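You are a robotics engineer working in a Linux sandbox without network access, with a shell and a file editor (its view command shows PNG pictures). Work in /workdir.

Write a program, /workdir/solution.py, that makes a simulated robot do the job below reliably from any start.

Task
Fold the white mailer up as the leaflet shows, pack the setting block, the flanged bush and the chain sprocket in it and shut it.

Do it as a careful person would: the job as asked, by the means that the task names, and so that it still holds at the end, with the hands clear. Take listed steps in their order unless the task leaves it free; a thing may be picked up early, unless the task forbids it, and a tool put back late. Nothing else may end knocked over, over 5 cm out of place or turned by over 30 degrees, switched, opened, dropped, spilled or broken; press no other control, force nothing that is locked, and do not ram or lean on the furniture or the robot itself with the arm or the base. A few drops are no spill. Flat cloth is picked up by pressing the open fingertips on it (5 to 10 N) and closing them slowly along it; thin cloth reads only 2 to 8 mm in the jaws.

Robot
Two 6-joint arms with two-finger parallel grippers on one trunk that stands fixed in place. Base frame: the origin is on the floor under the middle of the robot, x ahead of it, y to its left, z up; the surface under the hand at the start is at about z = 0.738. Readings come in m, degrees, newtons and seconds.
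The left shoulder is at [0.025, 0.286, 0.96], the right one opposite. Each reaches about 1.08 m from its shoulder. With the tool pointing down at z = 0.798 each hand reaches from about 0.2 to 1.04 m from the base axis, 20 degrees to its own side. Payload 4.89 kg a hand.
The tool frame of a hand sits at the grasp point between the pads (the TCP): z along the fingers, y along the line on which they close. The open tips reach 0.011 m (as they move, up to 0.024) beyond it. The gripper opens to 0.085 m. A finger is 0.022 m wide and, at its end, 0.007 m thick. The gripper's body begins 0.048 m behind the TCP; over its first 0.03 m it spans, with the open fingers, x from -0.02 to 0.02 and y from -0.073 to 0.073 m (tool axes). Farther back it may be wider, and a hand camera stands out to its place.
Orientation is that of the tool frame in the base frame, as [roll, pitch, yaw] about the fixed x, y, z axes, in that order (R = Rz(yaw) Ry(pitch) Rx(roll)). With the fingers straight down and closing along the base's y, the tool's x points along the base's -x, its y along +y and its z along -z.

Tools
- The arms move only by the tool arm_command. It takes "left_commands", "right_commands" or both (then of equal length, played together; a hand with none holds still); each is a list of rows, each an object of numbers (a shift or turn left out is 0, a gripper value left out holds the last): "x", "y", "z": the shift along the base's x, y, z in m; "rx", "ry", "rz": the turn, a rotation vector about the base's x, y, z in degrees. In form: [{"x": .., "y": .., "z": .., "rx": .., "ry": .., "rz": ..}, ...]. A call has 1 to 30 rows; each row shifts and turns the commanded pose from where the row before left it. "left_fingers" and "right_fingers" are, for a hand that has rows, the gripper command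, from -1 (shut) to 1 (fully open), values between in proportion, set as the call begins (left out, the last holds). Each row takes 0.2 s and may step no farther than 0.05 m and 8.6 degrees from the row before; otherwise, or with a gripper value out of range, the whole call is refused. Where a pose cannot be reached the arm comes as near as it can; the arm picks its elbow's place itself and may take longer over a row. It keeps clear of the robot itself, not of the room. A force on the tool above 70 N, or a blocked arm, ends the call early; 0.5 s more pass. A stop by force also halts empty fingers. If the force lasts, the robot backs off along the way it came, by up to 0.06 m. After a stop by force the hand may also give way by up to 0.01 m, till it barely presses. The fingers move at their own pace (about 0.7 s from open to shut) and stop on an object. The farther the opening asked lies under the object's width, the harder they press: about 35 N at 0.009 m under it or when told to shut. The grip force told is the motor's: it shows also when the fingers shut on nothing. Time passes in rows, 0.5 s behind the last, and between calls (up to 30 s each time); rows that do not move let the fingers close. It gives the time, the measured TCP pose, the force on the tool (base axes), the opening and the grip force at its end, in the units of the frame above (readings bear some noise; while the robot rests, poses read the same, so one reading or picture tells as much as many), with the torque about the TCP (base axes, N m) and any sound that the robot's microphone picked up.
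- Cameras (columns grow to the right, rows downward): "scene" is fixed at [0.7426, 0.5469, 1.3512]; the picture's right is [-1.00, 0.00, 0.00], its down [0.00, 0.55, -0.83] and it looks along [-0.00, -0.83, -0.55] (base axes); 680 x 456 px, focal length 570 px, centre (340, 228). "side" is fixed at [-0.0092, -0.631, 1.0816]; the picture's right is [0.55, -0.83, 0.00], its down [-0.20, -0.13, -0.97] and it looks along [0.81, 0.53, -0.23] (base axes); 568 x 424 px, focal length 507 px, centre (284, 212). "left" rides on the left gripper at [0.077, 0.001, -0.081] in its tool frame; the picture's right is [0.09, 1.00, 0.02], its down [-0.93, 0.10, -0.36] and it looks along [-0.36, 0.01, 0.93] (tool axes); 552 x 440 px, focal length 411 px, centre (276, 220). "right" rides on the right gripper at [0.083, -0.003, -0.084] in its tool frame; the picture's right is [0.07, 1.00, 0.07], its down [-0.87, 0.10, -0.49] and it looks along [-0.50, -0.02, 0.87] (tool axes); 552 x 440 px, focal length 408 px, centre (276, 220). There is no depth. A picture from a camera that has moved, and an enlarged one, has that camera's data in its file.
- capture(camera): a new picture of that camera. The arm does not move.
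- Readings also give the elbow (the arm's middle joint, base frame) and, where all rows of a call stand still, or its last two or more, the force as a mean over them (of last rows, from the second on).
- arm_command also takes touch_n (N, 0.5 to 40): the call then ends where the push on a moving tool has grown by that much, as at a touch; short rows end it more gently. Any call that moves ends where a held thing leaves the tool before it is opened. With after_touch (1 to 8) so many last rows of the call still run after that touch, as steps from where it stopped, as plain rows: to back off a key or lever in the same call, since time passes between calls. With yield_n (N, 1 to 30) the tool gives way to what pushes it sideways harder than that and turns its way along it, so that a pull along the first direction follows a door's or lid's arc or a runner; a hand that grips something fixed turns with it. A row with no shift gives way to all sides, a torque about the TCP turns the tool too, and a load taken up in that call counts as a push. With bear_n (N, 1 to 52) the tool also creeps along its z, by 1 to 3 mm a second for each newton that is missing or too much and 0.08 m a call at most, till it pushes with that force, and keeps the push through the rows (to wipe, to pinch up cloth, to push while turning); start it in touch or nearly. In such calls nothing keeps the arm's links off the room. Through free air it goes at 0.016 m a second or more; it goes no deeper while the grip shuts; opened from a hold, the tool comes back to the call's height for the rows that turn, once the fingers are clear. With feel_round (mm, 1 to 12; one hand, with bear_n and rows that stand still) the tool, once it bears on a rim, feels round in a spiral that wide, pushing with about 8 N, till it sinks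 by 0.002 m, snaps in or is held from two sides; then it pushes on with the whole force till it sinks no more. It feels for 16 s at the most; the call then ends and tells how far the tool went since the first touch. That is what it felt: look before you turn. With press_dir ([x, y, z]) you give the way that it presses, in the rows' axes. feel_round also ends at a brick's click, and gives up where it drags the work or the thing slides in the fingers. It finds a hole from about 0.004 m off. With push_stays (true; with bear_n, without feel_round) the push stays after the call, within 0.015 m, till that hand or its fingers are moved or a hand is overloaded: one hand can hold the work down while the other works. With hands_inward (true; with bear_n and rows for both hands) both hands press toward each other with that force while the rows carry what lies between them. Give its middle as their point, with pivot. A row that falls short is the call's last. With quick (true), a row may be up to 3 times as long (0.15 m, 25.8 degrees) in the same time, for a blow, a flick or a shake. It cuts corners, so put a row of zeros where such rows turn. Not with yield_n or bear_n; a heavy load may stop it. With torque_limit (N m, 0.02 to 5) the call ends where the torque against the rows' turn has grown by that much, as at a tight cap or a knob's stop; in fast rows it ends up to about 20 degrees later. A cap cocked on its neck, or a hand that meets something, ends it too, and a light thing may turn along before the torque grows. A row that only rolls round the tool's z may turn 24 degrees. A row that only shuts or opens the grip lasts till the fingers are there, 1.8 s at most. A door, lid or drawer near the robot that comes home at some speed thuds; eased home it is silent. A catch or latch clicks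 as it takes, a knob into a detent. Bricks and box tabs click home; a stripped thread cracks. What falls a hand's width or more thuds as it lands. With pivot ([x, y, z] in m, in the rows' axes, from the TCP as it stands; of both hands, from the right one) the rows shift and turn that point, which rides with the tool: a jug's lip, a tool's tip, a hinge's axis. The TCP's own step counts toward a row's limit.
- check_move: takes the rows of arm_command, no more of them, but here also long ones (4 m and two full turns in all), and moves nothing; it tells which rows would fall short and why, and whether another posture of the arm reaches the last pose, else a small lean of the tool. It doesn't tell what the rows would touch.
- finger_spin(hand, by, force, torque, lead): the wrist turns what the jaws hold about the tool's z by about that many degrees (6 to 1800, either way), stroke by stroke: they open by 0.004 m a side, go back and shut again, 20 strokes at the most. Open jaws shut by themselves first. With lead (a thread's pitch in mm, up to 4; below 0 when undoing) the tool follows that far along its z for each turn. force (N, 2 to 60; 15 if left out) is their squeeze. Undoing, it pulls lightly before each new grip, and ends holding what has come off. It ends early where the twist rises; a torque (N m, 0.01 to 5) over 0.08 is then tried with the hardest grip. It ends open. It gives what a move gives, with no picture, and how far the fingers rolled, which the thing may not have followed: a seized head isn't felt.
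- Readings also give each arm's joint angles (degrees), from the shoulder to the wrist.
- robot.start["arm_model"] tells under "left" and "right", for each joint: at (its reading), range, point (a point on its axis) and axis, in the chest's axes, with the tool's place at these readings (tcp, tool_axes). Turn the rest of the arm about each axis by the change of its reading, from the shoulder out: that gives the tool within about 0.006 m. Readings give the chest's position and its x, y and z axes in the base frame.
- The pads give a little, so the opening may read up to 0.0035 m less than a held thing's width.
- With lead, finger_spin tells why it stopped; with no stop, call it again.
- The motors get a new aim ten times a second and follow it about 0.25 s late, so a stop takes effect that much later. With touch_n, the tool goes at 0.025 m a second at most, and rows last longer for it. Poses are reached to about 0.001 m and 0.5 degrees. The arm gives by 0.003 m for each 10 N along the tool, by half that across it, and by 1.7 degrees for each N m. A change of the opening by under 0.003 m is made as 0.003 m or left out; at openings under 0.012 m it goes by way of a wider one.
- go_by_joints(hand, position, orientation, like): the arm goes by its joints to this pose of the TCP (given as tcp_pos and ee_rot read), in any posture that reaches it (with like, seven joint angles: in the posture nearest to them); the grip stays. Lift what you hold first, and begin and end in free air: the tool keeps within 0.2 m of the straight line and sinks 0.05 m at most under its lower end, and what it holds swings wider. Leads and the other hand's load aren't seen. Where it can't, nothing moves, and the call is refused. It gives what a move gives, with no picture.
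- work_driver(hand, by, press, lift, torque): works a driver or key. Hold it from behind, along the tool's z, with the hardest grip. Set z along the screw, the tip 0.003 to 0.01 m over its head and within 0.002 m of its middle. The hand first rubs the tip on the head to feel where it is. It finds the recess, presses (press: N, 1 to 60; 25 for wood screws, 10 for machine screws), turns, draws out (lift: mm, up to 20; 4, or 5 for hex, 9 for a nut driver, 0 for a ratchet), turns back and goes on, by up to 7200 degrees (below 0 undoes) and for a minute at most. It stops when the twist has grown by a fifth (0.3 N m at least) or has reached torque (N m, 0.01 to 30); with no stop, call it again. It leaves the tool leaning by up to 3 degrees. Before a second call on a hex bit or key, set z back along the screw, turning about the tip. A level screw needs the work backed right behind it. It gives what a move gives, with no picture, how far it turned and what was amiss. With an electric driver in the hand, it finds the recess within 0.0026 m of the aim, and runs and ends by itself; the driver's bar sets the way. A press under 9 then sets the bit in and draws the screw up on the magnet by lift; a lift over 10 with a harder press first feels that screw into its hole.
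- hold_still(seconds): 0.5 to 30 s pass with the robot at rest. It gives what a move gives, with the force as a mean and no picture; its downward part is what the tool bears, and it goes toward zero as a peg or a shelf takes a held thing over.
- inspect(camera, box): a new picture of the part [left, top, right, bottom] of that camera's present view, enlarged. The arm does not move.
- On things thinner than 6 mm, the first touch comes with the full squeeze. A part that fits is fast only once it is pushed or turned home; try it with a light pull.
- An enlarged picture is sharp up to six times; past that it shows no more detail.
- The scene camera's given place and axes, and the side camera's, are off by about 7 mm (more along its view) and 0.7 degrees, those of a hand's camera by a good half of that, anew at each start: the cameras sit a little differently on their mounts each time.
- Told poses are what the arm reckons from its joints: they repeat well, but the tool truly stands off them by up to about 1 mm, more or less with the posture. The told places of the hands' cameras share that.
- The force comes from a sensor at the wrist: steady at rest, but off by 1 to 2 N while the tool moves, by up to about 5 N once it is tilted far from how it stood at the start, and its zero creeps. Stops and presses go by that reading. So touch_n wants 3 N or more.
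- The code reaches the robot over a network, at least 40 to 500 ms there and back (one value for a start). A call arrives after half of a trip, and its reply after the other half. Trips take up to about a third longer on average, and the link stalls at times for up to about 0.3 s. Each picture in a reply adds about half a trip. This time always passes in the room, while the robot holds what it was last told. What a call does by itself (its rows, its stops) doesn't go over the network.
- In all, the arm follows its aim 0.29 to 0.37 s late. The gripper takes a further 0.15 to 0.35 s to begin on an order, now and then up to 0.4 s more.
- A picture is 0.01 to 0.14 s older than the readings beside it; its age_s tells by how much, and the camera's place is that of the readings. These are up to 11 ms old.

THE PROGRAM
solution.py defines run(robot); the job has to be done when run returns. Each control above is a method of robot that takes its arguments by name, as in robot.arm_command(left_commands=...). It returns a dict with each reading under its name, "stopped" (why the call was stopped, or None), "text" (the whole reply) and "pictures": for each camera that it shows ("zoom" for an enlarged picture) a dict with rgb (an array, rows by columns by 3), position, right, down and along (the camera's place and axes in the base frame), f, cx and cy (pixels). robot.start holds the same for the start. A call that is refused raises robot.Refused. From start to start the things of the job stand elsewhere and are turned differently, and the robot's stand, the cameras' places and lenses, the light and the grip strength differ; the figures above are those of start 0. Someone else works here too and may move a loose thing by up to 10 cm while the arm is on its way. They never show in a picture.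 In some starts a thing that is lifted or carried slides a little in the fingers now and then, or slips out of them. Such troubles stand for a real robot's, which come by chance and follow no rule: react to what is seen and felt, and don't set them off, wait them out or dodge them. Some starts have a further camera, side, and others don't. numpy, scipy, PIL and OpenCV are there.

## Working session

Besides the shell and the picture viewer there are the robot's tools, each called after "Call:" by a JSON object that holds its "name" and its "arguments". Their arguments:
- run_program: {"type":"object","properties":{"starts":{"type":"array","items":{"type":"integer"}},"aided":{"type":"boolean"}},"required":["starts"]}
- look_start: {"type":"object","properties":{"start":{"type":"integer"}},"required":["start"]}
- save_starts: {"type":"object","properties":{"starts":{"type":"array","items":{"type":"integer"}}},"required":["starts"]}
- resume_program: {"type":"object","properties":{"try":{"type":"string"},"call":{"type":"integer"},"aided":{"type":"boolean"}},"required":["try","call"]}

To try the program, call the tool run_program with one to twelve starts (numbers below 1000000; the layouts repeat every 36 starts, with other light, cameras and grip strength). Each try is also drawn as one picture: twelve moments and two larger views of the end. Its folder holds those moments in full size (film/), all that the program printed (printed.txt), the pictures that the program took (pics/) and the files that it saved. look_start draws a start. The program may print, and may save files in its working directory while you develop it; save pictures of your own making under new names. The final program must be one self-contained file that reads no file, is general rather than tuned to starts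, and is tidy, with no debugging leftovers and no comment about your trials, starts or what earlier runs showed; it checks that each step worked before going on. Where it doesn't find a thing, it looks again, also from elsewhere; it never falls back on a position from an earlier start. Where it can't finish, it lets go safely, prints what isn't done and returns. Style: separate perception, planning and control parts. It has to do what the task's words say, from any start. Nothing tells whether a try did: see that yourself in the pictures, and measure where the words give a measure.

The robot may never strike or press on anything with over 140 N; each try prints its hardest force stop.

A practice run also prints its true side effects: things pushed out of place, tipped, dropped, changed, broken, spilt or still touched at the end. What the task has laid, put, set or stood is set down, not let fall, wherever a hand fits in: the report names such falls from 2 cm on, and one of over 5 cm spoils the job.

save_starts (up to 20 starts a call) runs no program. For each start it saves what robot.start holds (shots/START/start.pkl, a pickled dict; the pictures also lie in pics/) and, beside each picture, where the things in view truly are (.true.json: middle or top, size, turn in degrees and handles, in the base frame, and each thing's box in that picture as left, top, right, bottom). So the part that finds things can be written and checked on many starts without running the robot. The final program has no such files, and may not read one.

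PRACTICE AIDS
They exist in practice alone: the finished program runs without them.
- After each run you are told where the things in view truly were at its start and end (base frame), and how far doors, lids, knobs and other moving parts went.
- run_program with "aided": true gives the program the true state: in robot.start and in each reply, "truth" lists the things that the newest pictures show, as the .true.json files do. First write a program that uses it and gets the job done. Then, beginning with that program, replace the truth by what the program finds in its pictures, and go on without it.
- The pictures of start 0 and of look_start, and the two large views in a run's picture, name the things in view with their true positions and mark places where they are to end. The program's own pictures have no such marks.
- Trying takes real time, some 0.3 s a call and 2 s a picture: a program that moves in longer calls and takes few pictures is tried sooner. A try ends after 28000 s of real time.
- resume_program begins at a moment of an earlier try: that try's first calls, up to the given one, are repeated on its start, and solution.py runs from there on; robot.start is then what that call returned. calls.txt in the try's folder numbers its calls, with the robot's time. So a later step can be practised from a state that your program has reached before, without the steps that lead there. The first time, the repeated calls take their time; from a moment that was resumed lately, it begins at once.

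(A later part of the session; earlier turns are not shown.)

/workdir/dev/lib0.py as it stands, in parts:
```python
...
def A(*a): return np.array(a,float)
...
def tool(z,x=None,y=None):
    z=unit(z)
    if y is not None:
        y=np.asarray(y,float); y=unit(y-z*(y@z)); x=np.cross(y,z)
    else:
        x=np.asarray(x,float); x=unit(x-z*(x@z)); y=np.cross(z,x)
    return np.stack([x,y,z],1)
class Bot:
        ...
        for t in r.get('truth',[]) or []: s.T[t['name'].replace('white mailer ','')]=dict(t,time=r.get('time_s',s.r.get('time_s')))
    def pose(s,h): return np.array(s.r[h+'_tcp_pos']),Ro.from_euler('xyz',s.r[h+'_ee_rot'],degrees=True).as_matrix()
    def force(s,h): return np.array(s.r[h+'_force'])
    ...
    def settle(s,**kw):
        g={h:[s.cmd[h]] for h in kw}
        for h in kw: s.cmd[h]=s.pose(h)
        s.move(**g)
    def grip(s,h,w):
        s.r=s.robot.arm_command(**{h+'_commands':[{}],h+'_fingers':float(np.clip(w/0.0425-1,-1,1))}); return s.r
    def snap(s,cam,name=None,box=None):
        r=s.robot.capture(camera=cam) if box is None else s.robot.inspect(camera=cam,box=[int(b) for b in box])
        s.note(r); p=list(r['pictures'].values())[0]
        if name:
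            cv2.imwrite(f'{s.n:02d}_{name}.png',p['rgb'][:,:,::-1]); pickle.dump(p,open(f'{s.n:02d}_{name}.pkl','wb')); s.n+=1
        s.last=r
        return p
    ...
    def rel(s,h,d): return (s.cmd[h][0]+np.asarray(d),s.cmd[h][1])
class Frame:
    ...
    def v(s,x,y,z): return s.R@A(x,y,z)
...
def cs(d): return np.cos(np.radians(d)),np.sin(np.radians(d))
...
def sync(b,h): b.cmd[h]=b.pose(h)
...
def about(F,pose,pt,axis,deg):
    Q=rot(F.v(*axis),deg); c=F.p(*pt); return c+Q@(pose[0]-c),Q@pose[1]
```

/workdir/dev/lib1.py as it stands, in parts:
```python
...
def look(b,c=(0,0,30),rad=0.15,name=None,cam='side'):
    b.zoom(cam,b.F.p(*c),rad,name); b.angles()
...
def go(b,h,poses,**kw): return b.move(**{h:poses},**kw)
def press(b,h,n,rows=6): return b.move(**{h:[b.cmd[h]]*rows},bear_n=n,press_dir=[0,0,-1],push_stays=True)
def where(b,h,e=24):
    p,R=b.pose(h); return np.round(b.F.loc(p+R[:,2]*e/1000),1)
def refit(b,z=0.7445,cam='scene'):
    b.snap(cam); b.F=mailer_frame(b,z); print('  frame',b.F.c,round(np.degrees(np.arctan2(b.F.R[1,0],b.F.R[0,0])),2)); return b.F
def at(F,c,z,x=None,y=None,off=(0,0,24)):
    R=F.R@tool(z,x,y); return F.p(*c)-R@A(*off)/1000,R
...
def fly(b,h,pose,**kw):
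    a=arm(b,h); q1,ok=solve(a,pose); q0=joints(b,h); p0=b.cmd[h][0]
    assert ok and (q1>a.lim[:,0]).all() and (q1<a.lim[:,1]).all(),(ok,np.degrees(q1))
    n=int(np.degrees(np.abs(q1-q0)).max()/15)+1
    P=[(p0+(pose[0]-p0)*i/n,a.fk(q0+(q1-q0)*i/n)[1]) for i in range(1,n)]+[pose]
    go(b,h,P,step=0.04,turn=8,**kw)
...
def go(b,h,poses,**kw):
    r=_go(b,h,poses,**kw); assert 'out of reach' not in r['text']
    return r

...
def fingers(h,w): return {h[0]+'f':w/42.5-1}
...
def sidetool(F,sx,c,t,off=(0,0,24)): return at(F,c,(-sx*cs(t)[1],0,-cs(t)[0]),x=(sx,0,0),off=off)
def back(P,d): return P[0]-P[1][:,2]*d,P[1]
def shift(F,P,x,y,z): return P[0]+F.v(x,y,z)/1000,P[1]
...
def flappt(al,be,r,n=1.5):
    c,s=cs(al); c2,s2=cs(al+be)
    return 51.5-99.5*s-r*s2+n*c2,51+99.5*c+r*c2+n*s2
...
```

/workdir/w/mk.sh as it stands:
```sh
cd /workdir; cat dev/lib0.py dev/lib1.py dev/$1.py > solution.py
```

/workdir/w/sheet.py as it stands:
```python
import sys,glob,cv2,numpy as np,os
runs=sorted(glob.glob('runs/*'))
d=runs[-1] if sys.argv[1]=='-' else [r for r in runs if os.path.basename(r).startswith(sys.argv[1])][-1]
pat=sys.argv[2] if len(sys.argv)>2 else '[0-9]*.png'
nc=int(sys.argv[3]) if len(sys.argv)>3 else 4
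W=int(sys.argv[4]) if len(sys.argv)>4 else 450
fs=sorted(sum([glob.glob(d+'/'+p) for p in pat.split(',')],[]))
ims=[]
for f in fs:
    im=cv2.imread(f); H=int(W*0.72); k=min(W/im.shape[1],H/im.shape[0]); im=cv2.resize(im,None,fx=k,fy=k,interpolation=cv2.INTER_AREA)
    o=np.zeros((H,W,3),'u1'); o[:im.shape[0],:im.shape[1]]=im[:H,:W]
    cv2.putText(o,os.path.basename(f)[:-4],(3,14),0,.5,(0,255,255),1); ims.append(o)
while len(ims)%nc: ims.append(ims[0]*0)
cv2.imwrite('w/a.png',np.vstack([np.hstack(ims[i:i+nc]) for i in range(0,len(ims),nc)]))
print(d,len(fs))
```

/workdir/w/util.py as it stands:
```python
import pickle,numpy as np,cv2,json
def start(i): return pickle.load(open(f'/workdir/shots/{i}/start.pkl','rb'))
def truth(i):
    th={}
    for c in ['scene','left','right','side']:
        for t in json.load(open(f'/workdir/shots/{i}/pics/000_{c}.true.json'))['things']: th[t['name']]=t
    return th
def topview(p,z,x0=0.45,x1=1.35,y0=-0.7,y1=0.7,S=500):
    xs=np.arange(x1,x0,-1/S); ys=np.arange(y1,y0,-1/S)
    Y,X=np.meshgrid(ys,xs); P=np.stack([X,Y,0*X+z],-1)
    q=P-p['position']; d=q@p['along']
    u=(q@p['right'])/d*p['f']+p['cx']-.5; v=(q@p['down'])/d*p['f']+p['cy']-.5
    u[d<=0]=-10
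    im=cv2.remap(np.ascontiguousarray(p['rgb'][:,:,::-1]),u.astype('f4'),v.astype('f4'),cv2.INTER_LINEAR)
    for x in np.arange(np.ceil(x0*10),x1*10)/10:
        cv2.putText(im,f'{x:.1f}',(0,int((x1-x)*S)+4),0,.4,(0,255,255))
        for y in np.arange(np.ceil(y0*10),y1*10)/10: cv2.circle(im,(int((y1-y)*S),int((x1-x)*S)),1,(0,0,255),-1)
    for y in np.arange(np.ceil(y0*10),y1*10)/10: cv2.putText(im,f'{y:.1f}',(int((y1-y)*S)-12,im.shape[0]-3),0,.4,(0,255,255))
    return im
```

View /workdir/w/a.png

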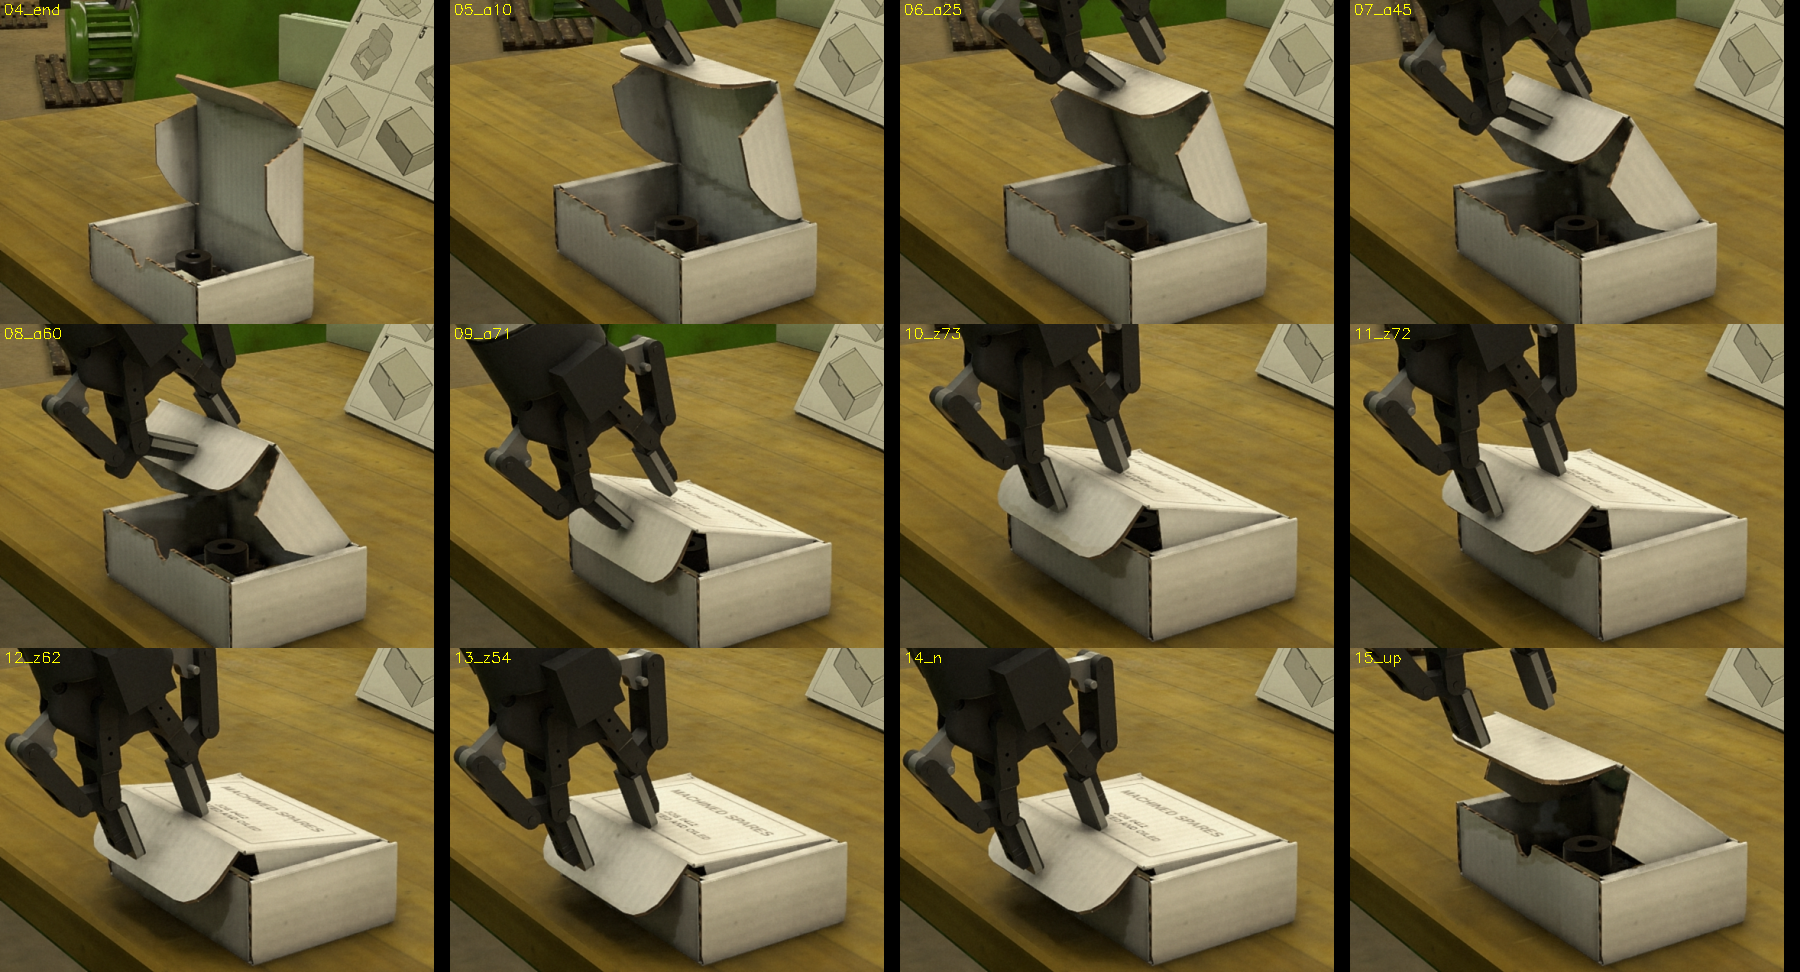

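```bash
cd /workdir && cat >> dev/lib1.py <<'EOF'
def wing(b,h,F,sx,cam,top=160,dwell=15):
    def W(phi,gap=0,r=28):
        c,s=cs(phi); k=1.5+gap
        return sidetool(F,sx,(sx*(72+r*c+k*s),51.5-r*s+k*c+8*np.clip(3*c,-1,1),115),60,off=(-11,0,24))
    fly(b,h,shift(F,W(0,15),sx*60,0,20),**fingers(h,0)); go(b,h,[W(0,15)]+[W(a) for a in np.linspace(0,top,15)]); b.robot.hold_still(seconds=dwell); look(b,(0,30,110),.13,'w',cam)
    go(b,h,[W(a) for a in np.linspace(top,80,6)]+[shift(F,W(80),sx*70,0,0)]); look(b,(0,30,110),.13,'wr',cam)
EOF
cat > dev/e17.py <<'EOF'
def run(robot):
    b=Bot(robot)
    F=refit(b,cam='side')
    G=sidetool(F,-1,(-58,51.5,116),55)
    fly(b,'left',back(G,.1),**fingers(b and 'left',36)); go(b,'left',[G]); b.settle(left=1); b.grip('left',0)
    h='right'; wing(b,h,F,1,'side',160)
    def K(be,gap=0):
        y,z=flappt(0,be,30,1.5+gap); return sidetool(F,1,(25,y+8*np.clip(3*cs(be)[0],-1,1),z),35,off=(11,0,24))
    go(b,h,[shift(F,K(0,15),110,0,0),K(0,15)]+[K(a) for a in np.linspace(0,110,12)])
    go(b,h,[K(a) for a in (100,80,60,50)]+[back(K(50),.05)])
    P=about(F,sidetool(F,1,(42,51.5,171),55),(0,51.5,150.5),(1,0,0),55)
    go(b,h,[back(P,.07)]); go(b,h,[back(P,.07)]*3+[P],**fingers(h,30)); b.grip(h,0)
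    b.grip('left',.03); go(b,'left',[back(G,.1)]); wing(b,'left',F,-1,'side',160)
    b.grip(h,.03); go(b,h,[back(P,.07)]); 
    go(b,'right',[b.rel('right',F.v(.2,0,.1))]); fly(b,'right',(A(.6,-.45,1.1),tool((0,0,-1),x=(-1,0,0))))
    go(b,'left',[b.rel('left',F.v(0,0,.12))])
    F=refit(b,cam='side'); look(b,(0,30,110),.13,'end')
    h='left'; cam='side'
    def C(y,z,t=30):
        c,s=cs(t); return at(F,(0,y,z),(0,s,-c),x=(0,-1,0),off=(-11,0,24))
    fly(b,h,C(25,215,0),**fingers(h,0)); print(b.r[h+'_joint angles'])
    be=lambda al:np.interp(al,[0,8,25,50,64,72],[48,75,95,108,110,106])
    def D(a):
        g=a+be(a); t=np.interp(g,[90,180],[0,45]); y,z=flappt(a,be(a),26)
        return C(y,z,t)
    go(b,h,[D(0)])
    for a0,a1 in ((0,10),(10,25),(25,45),(45,60),(60,72)):
        go(b,h,[D(a) for a in np.linspace(a0,a1,6)[1:]]); look(b,(0,0,80),.11,'a%d'%a1,cam)
EOF
sh w/mk.sh e17
```

```text
(no output)
```

Call:
{"name": "resume_program", "arguments": {"try": "041_start28", "call": 305, "aided": true}}

```text
start 28: the program ran to its end; ended at 609 s after 44 calls; force stops 0; side effects: spares box flap is still touched; picture: runs/043_start28/film.png
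truly, at the start (base frame, m): white mailer middle [0.739, -0.076, 0.746], turned -87.0 degrees; setting block middle [0.897, 0.148, 0.754], turned -17.0 degrees; white mailer inside top [0.743, -0.076, 0.747], turned -87.0 degrees; flanged bush middle [0.927, -0.371, 0.754], turned -156.0 degrees; chain sprocket middle [0.758, 0.278, 0.755], turned 176.0 degrees; white mailer right inner wall middle [0.747, -0.238, 0.746], turned to 0.0 degrees (shut 90.0, open 0.0); white mailer right front ear middle [0.67, -0.182, 0.746], turned to -0.0 degrees (shut 90.0, open 0.0); white mailer right wall top middle [0.746, -0.211, 0.746], turned to -0.0 degrees (shut 90.0, open 0.0); white mailer right outer wall middle [0.744, -0.184, 0.746], turned to -0.0 degrees (shut 90.0, open 0.0); white mailer left front ear middle [0.659, 0.022, 0.746], turned to -0.0 degrees (shut 90.0, open 0.0); white mailer left inner wall middle [0.73, 0.087, 0.746], turned to 0.0 degrees (shut 90.0, open 0.0); white mailer left wall top middle [0.731, 0.06, 0.746], turned to -0.0 degrees (shut 90.0, open 0.0); white mailer right back ear middle [0.819, -0.174, 0.746], turned to 0.0 degrees (shut 90.0, open 0.0); white mailer left outer wall middle [0.733, 0.032, 0.746], turned to -0.0 degrees (shut 90.0, open 0.0); white mailer front wall middle [0.663, -0.08, 0.746], turned to 0.0 degrees (shut 90.0, open 0.0); white mailer left back ear middle [0.808, 0.03, 0.746], turned to 0.0 degrees (shut 90.0, open 0.0)
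truly, at the end (base frame, m): white mailer middle [0.669, -0.085, 0.746], turned -100.0 degrees; setting block middle [0.644, -0.093, 0.757], turned -100.0 degrees; chain sprocket middle [0.694, -0.055, 0.757], turned 167.0 degrees; white mailer tuck flap middle [0.625, -0.077, 0.811], turned to 104.0 degrees (shut 90.0, open 0.0); white mailer front wall middle [0.618, -0.075, 0.77], turned to 89.5 degrees (shut 90.0, open 0.0); white mailer lid middle [0.673, -0.085, 0.813], turned to 66.9 degrees (shut 90.0, open 0.0); white mailer right lid wing middle [0.653, -0.154, 0.798], turned to 93.0 degrees (shut 90.0, open 0.0); white mailer right front ear middle [0.626, -0.158, 0.769], turned to 89.4 degrees (shut 90.0, open 0.0); white mailer left lid wing middle [0.678, -0.014, 0.798], turned to 93.1 degrees (shut 90.0, open 0.0); white mailer left front ear middle [0.654, -0.001, 0.769], turned to 89.4 degrees (shut 90.0, open 0.0); white mailer right wall top middle [0.655, -0.164, 0.795], turned to 93.2 degrees (shut 90.0, open 0.0); white mailer left wall top middle [0.683, -0.006, 0.795], turned to 94.2 degrees (shut 90.0, open 0.0); white mailer left inner wall middle [0.683, -0.01, 0.771], turned to 84.9 degrees (shut 90.0, open 0.0); white mailer right outer wall middle [0.654, -0.167, 0.771], turned to 89.4 degrees (shut 90.0, open 0.0); white mailer left outer wall middle [0.684, -0.003, 0.771], turned to 89.4 degrees (shut 90.0, open 0.0); white mailer back wall middle [0.719, -0.094, 0.771], turned to 91.3 degrees (shut 90.0, open 0.0)
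truly, parts that move: white mailer right inner wall turns from 90 (shut) to 0 (open) degrees: 0 at the start, 0 to 86 on the way, 86 at the end; white mailer right front ear turns from 90 (shut) to 0 (open) degrees: -0 at the start, -0 to 89.4 on the way, 89.4 at the end; white mailer right wall top turns from 90 (shut) to 0 (open) degrees: -0 at the start, -0 to 93.2 on the way, 93.2 at the end; white mailer right outer wall turns from 90 (shut) to 0 (open) degrees: -0 at the start, -0 to 89.4 on the way, 89.4 at the end; white mailer left front ear turns from 90 (shut) to 0 (open) degrees: -0 at the start, -0 to 89.4 on the way, 89.4 at the end; white mailer left inner wall turns from 90 (shut) to 0 (open) degrees: 0 at the start, 0 to 84.9 on the way, 84.9 at the end; white mailer left wall top turns from 90 (shut) to 0 (open) degrees: -0 at the start, -0 to 94.7 on the way, 94.2 at the end; white mailer right back ear turns from 90 (shut) to 0 (open) degrees: 0 at the start, 0 to 89.4 on the way, 89.4 at the end
  frame [ 0.6679 -0.0851  0.7445] -100.32
   r: e [-0.   0.6  0.2] F [ 2.1 -0.3 -0.4] | bw=90 lbe=89 liw=85 low=89 lwt=94 riw=86 rlw=155 row=89 rwt=93 (0.669, -0.084, -100.0, 0)
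   r: e [-0.   0.4  0.3] F [-0.9  2.   0.4] | bw=90 lbe=89 lfe=89 liw=85 low=89 lwt=94 rlw=93 row=89 rwt=93 (0.669, -0.084, -100.0, 0)
   l: e [-0.1 -0.9 -0.2] F [-1.9 -6.8 -0.3] | bw=90 fw=90 lfe=89 liw=85 llw=156 low=89 lwt=94 riw=86 rlw=93 rwt=93 tf=55 (0.668, -0.085, -101.0, 0)
   l: e [ 0.1 -0.2  0.3] F [ 0.5 -3.8 -1. ] | bw=90 lfe=89 liw=85 llw=93 low=89 lwt=94 riw=86 rlw=93 row=89 rwt=93 tf=54 (0.669, -0.085, -100.0, 0)
  frame [ 0.6687 -0.0847  0.7445] -100.5
   l: e [-0.2 -0.  -0.6] F [ 0.3 -3.9 -1.1] | bw=90 fw=90 lbe=89 lfe=89 liw=85 llw=93 low=89 lwt=94 rlw=93 rwt=93 tf=51 (0.669, -0.085, -100.0, 0)
[29.6, 45.4, 0.0, 49.2, 94.3, 90.1, 19.1]
   l: e [ 0.4 -0.7  0.5] F [-1.8 -0.   1.2] | bw=90 fw=90 liw=85 llw=93 low=89 lwt=94 l=8 riw=86 rlw=93 row=89 rwt=93 tf=79 (0.669, -0.085, -100.0, 0)
   l: e [ 0.7 -0.9  1.5] F [-0.7 -1.7  3. ] | bw=92 fw=90 lfe=89 liw=85 llw=93 lwt=94 l=20 rfe=89 riw=86 rlw=93 rwt=93 tf=93 (0.669, -0.085, -100.0, 0)
   l: e [ 0.7 -1.6  1.6] F [-0.1 -3.3  4.6] | fw=90 lfe=89 liw=85 llw=93 lwt=94 l=40 rfe=89 riw=86 rlw=93 row=89 rwt=93 tf=103 (0.669, -0.085, -100.0, 0)
   l: e [ 0.5 -2.3  0.8] F [ 1.5 -4.8  4.2] | fw=90 lfe=89 liw=85 llw=93 lwt=94 l=55 rfe=89 riw=86 rlw=93 row=89 rwt=93 tf=106 (0.669, -0.085, -100.0, 0)
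   l: e [ 0.6 -2.   0.8] F [ 0.7 -4.4  2.7] | fw=90 lfe=89 liw=85 llw=93 lwt=94 l=67 rfe=89 riw=86 rlw=93 row=89 rwt=93 tf=104 (0.669, -0.085, -100.0, 0)
```

```bash
cd /workdir && python w/sheet.py - '0[4-9]*.png,1[0-9]*.png' 3 450; tail -15 $(ls -d runs/* | tail -1)/calls.txt
```

```text
runs/043_start28 6
335 594.4 s arm_command
336 594.5 s capture
337 594.5 s inspect
338 598.9 s arm_command
339 599.9 s arm_command
340 601.6 s arm_command
341 601.7 s inspect
342 603.4 s arm_command
343 603.5 s inspect
344 605.2 s arm_command
345 605.2 s inspect
346 607.0 s arm_command
347 607.1 s inspect
348 608.8 s arm_command
349 608.9 s inspect
```

View /workdir/w/a.png

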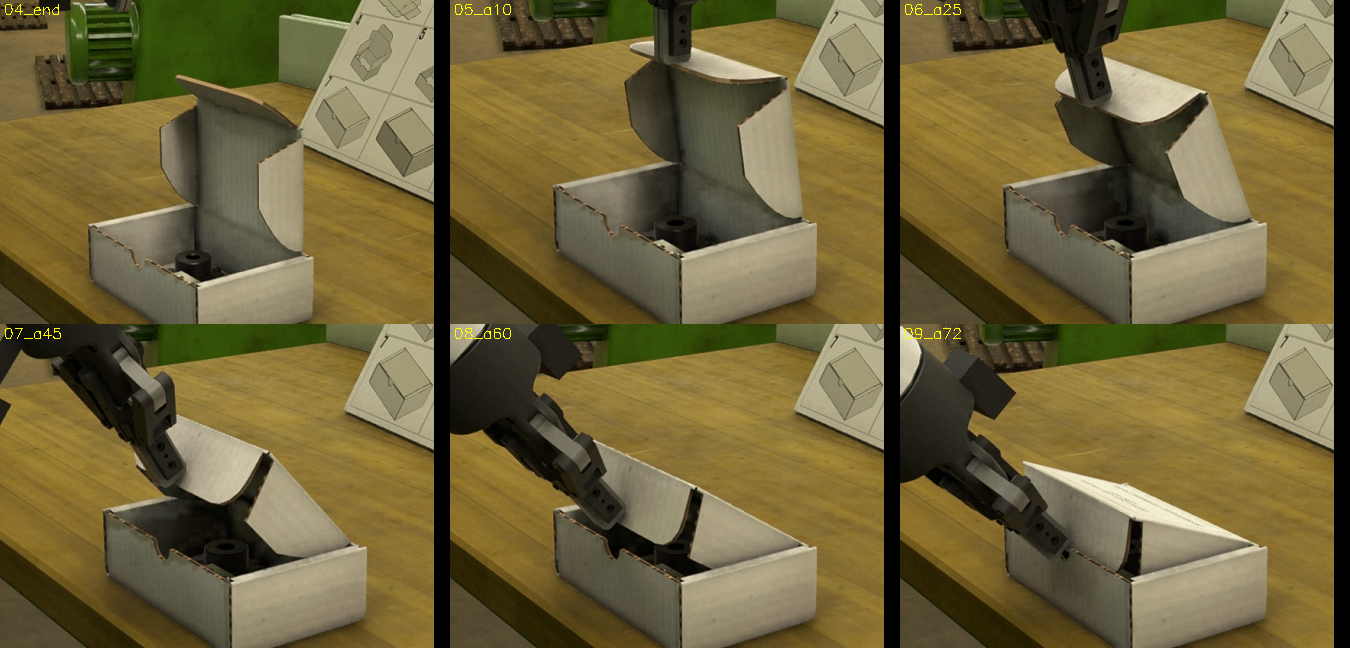

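```bash
cd /workdir && cat > dev/e18.py <<'EOF'
def run(robot):
    b=Bot(robot)
    F=refit(b,cam='side'); h='left'; cam='side'
    def C(y,z,t=30):
        c,s=cs(t); return at(F,(0,y,z),(0,s,-c),x=(0,-1,0),off=(-11,0,24))
    print(where(b,h))
    go(b,h,[b.rel(h,F.v(0,-.001,-.005))]); look(b,(0,0,60),.1,'d',cam)
    go(b,h,[b.rel(h,F.v(0,-.012,0.002))],step=.003); robot.hold_still(seconds=3); look(b,(0,0,60),.1,'free',cam)
    go(b,h,[C(-60,105,25),C(-25,105,0)]); look(b,(0,0,60),.1,'over',cam)
    for z in (75,62,55,52):
        r=go(b,h,[C(-25,z,0)],step=.005); look(b,(0,0,60),.1,'z%d'%z,cam); print(r.get('heard'))
    sync(b,h); r=press(b,h,12); look(b,(0,0,60),.1,'n',cam); print(r.get('heard'),where(b,h))
    sync(b,h); go(b,h,[b.rel(h,A(0,0,.08))]); look(b,(0,0,60),.1,'up',cam)
    robot.hold_still(seconds=30); look(b,(0,0,60),.1,'up2',cam)
EOF
sh w/mk.sh e18
```

```text
(no output)
```

Call:
{"name": "resume_program", "arguments": {"try": "043_start28", "call": 349, "aided": true}}

```text
start 28: the program ran to its end; ended at 657 s after 23 calls; force stops 0; side effects: none; picture: runs/044_start28/film.png
truly, at the start (base frame, m): white mailer middle [0.739, -0.076, 0.746], turned -87.0 degrees; setting block middle [0.897, 0.148, 0.754], turned -17.0 degrees; white mailer inside top [0.743, -0.076, 0.747], turned -87.0 degrees; flanged bush middle [0.927, -0.371, 0.754], turned -156.0 degrees; chain sprocket middle [0.758, 0.278, 0.755], turned 176.0 degrees; white mailer right inner wall middle [0.747, -0.238, 0.746], turned to 0.0 degrees (shut 90.0, open 0.0); white mailer right front ear middle [0.67, -0.182, 0.746], turned to -0.0 degrees (shut 90.0, open 0.0); white mailer right wall top middle [0.746, -0.211, 0.746], turned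 to -0.0 degrees (shut 90.0, open 0.0); white mailer right outer wall middle [0.744, -0.184, 0.746], turned to -0.0 degrees (shut 90.0, open 0.0); white mailer left front ear middle [0.659, 0.022, 0.746], turned to -0.0 degrees (shut 90.0, open 0.0); white mailer left inner wall middle [0.73, 0.087, 0.746], turned to 0.0 degrees (shut 90.0, open 0.0); white mailer left wall top middle [0.731, 0.06, 0.746], turned to -0.0 degrees (shut 90.0, open 0.0); white mailer right back ear middle [0.819, -0.174, 0.746], turned to 0.0 degrees (shut 90.0, open 0.0); white mailer left outer wall middle [0.733, 0.032, 0.746], turned to -0.0 degrees (shut 90.0, open 0.0); white mailer front wall middle [0.663, -0.08, 0.746], turned to 0.0 degrees (shut 90.0, open 0.0); white mailer left back ear middle [0.808, 0.03, 0.746], turned to 0.0 degrees (shut 90.0, open 0.0)
truly, at the end (base frame, m): white mailer middle [0.669, -0.085, 0.746], turned -100.0 degrees; chain sprocket middle [0.694, -0.055, 0.757], turned 167.0 degrees; white mailer lid middle [0.67, -0.085, 0.793], turned to 91.5 degrees (shut 90.0, open 0.0); white mailer front wall middle [0.618, -0.075, 0.77], turned to 89.3 degrees (shut 90.0, open 0.0); white mailer tuck flap middle [0.621, -0.076, 0.769], turned to 87.9 degrees (shut 90.0, open 0.0); white mailer left wall top middle [0.684, -0.006, 0.795], turned to 94.2 degrees (shut 90.0, open 0.0); white mailer right wall top middle [0.655, -0.164, 0.795], turned to 93.1 degrees (shut 90.0, open 0.0); white mailer left lid wing middle [0.682, -0.015, 0.775], turned to 93.1 degrees (shut 90.0, open 0.0); white mailer right lid wing middle [0.657, -0.155, 0.775], turned to 93.0 degrees (shut 90.0, open 0.0); white mailer left front ear middle [0.655, -0.001, 0.769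], turned to 89.4 degrees (shut 90.0, open 0.0); white mailer right front ear middle [0.626, -0.158, 0.769], turned to 89.4 degrees (shut 90.0, open 0.0); white mailer left inner wall middle [0.683, -0.01, 0.771], turned to 85.0 degrees (shut 90.0, open 0.0); white mailer right inner wall middle [0.655, -0.16, 0.771], turned to 86.0 degrees (shut 90.0, open 0.0); white mailer back wall middle [0.719, -0.094, 0.771], turned to 91.2 degrees (shut 90.0, open 0.0); white mailer left outer wall middle [0.684, -0.003, 0.771], turned to 89.4 degrees (shut 90.0, open 0.0); white mailer right outer wall middle [0.654, -0.167, 0.771], turned to 89.4 degrees (shut 90.0, open 0.0)
truly, parts that move: white mailer right inner wall turns from 90 (shut) to 0 (open) degrees: 0 at the start, 0 to 86 on the way, 86 at the end; white mailer right front ear turns from 90 (shut) to 0 (open) degrees: -0 at the start, -0 to 89.4 on the way, 89.4 at the end; white mailer right wall top turns from 90 (shut) to 0 (open) degrees: -0 at the start, -0 to 93.2 on the way, 93.1 at the end; white mailer right outer wall turns from 90 (shut) to 0 (open) degrees: -0 at the start, -0 to 89.4 on the way, 89.4 at the end; white mailer left front ear turns from 90 (shut) to 0 (open) degrees: -0 at the start, -0 to 89.4 on the way, 89.4 at the end; white mailer left inner wall turns from 90 (shut) to 0 (open) degrees: 0 at the start, 0 to 85 on the way, 85 at the end; white mailer left wall top turns from 90 (shut) to 0 (open) degrees: -0 at the start, -0 to 94.7 on the way, 94.2 at the end; white mailer right back ear turns from 90 (shut) to 0 (open) degrees: 0 at the start, 0 to 0 on the way, 0 at the end
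  frame [ 0.6687 -0.0847  0.7445] -100.0
[ -0.  -55.4  49. ]
   l: e [-0.2  0.6  0.1] F [ 0.8 -4.2  2.9] | fw=90 lfe=89 liw=85 llw=93 lwt=94 l=70 rfe=89 riw=86 rlw=93 row=89 rwt=93 tf=103 (0.669, -0.085, -100.0, 0)
   l: e [-0.5  1.4 -0.7] F [ 0.3 -2.6  1.5] | fw=90 lfe=89 liw=85 llw=93 lwt=94 l=70 rfe=89 riw=86 rlw=93 row=89 rwt=93 tf=102 (0.669, -0.085, -100.0, 0)
   l: e [ 0.2  1.1 -0.8] F [-0.7 -0.3 -0.3] | bw=91 fw=90 lfe=89 liw=85 llw=93 lwt=94 l=70 rfe=89 riw=86 rlw=93 rwt=93 tf=102 (0.669, -0.085, -100.0, 0)
   l: e [-0.1  0.9 -0.1] F [-0.4 -1.1  1.5] | bw=91 fw=90 lfe=89 liw=85 llw=93 lwt=94 l=75 rfe=89 riw=86 rlw=93 rwt=93 tf=100 (0.669, -0.085, -100.0, 0)
None
   l: e [-0.1  1.1 -0.4] F [-0.7 -0.7  2.1] | bw=91 fw=90 lfe=89 liw=85 llw=93 lwt=94 l=83 rfe=89 riw=86 rlw=93 rwt=93 tf=95 (0.669, -0.085, -100.0, 0)
None
   l: e [-0.5  1.5 -0.8] F [-0.2 -1.1  1.2] | bw=91 fw=90 lfe=89 liw=85 llw=93 lwt=94 l=88 rfe=89 riw=86 rlw=93 rwt=93 tf=92 (0.669, -0.085, -100.0, 0)
None
   l: e [-0.4  1.1 -0.4] F [-0.6 -0.9  1.8] | bw=91 fw=90 lfe=89 liw=85 llw=93 lwt=94 l=89 rfe=89 riw=86 rlw=93 rwt=93 tf=90 (0.669, -0.085, -100.0, 0)
None
   l: e [ 0.2 -0.4 -4. ] F [-1.8 -4.6 12.8] | bw=91 fw=89 lfe=89 liw=85 llw=93 lwt=94 l=92 rfe=89 riw=86 rlw=93 rwt=93 tf=88 (0.669, -0.085, -100.0, 0)
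None [ -0.3 -35.1  47.6]
   l: e [-0.3 -0.2 -5.4] F [-0.1 -0.   0.2] | bw=91 fw=89 lfe=89 liw=85 llw=93 lwt=94 l=92 rfe=89 riw=86 rlw=93 rwt=93 tf=88 (0.669, -0.085, -100.0, 0)
   l: e [-0.3 -0.2 -5.4] F [-0.1 -0.   0.2] | bw=91 fw=89 lfe=89 liw=85 llw=93 lwt=94 l=92 rfe=89 riw=86 rlw=93 rwt=93 tf=88 (0.669, -0.085, -100.0, 0)
```

```bash
cd /workdir && python w/sheet.py - '[0-9]*.png' 5 360
```

```text
runs/044_start28 10
```

View /workdir/w/a.png

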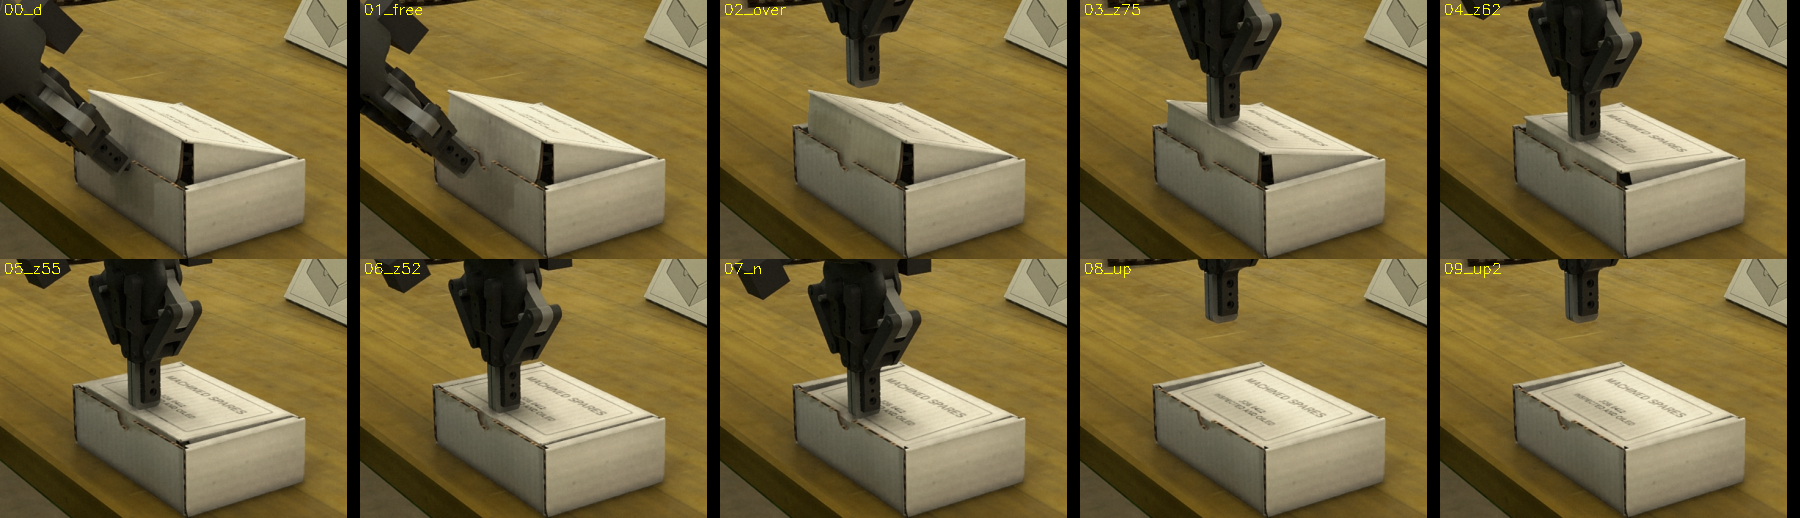

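```bash
cd /workdir && cat > w/m2.py <<'EOF'
import sys; sys.path.insert(0,'w')
from util import *
ims=[]
for i in range(0,36,2):
    s=start(i)
    row=[cv2.resize(s['pictures'][c]['rgb'][::-1,::-1,::-1],(230,184),interpolation=cv2.INTER_AREA) for c in ('left','right')]
    im=np.hstack(row+[np.zeros((184,6,3),'u1')]); cv2.putText(im,str(i),(3,180),0,.6,(0,255,255),2); ims.append(im)
cv2.imwrite('w/a.png',np.vstack([np.hstack(ims[i:i+3]) for i in range(0,18,3)]))
from scipy.spatial.transform import Rotation as Ro
np.set_printoptions(precision=3,suppress=True,linewidth=200)
for i in range(0,36,3):
    s=start(i); o=[]
    for c in ('left','right'):
        p=s['pictures'][c]; R=Ro.from_euler('xyz',s[c+'_ee_rot'],degrees=True).as_matrix()
        o+=[np.array(s[c+'_tcp_pos']),R.T@(p['position']-s[c+'_tcp_pos']),R.T@p['along'],round(p['f']),p['rgb'].shape[:2]]
    print(i,*o)
print(s['pictures']['left'].keys())
EOF
python w/m2.py
```

```text
0 [0.537 0.157 1.027] [ 0.077  0.002 -0.082] [-0.358  0.009  0.934] 411 (440, 552) [ 0.536 -0.325  1.031] [ 0.083 -0.003 -0.084] [-0.495 -0.025  0.869] 408 (440, 552)
3 [0.547 0.305 0.997] [ 0.082  0.005 -0.083] [-0.493  0.071  0.867] 404 (440, 552) [ 0.578 -0.151  1.036] [ 0.078  0.004 -0.083] [-0.444 -0.07   0.893] 407 (440, 552)
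6 [0.555 0.306 0.975] [ 0.083 -0.003 -0.08 ] [-0.453 -0.028  0.891] 400 (440, 552) [ 0.588 -0.237  1.01 ] [ 0.076 -0.002 -0.077] [-0.385 -0.051  0.922] 436 (440, 552)
9 [0.56  0.012 1.024] [ 0.077 -0.005 -0.082] [-0.428 -0.003  0.904] 455 (440, 552) [ 0.569 -0.415  1.072] [ 0.082  0.001 -0.082] [-0.466  0.036  0.884] 365 (440, 552)
12 [0.529 0.406 1.03 ] [ 0.077  0.002 -0.08 ] [-0.382 -0.045  0.923] 447 (440, 552) [ 0.558 -0.05   1.063] [ 0.078 -0.    -0.083] [-0.477 -0.064  0.877] 367 (440, 552)
15 [0.67  0.313 1.056] [ 0.077  0.001 -0.081] [-0.384 -0.06   0.921] 419 (440, 552) [ 0.639 -0.258  1.043] [ 0.083 -0.005 -0.081] [-0.466  0.011  0.885] 415 (440, 552)
18 [0.587 0.385 0.983] [ 0.077  0.007 -0.079] [-0.479 -0.027  0.877] 419 (440, 552) [ 0.554 -0.088  1.01 ] [ 0.078  0.004 -0.082] [-0.472 -0.018  0.881] 406 (440, 552)
21 [0.661 0.45  1.055] [ 0.077  0.006 -0.081] [-0.448  0.057  0.892] 410 (440, 552) [ 0.552 -0.099  1.065] [ 0.076 -0.005 -0.079] [-0.455 -0.024  0.89 ] 422 (440, 552)
24 [0.718 0.341 0.985] [ 0.075  0.004 -0.079] [-0.397 -0.004  0.918] 406 (440, 552) [ 0.703 -0.243  0.996] [ 0.079 -0.002 -0.08 ] [-0.408  0.02   0.913] 436 (440, 552)
27 [0.658 0.183 1.026] [ 0.081 -0.001 -0.085] [-0.43  -0.026  0.902] 414 (440, 552) [ 0.585 -0.385  1.081] [ 0.085 -0.006 -0.082] [-0.41   0.031  0.911] 404 (440, 552)
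30 [0.389 0.482 0.979] [ 0.081  0.004 -0.084] [-0.386  0.01   0.922] 370 (440, 552) [0.559 0.038 1.04 ] [ 0.079 -0.002 -0.08 ] [-0.5   -0.049  0.865] 398 (440, 552)
33 [0.583 0.453 1.062] [ 0.084 -0.003 -0.081] [-0.423 -0.069  0.903] 400 (440, 552) [ 0.619 -0.104  1.058] [ 0.074 -0.002 -0.078] [-0.353 -0.028  0.935] 381 (440, 552)
dict_keys(['position', 'right', 'down', 'along', 'f', 'cx', 'cy', 'age_s', 'rgb'])
```

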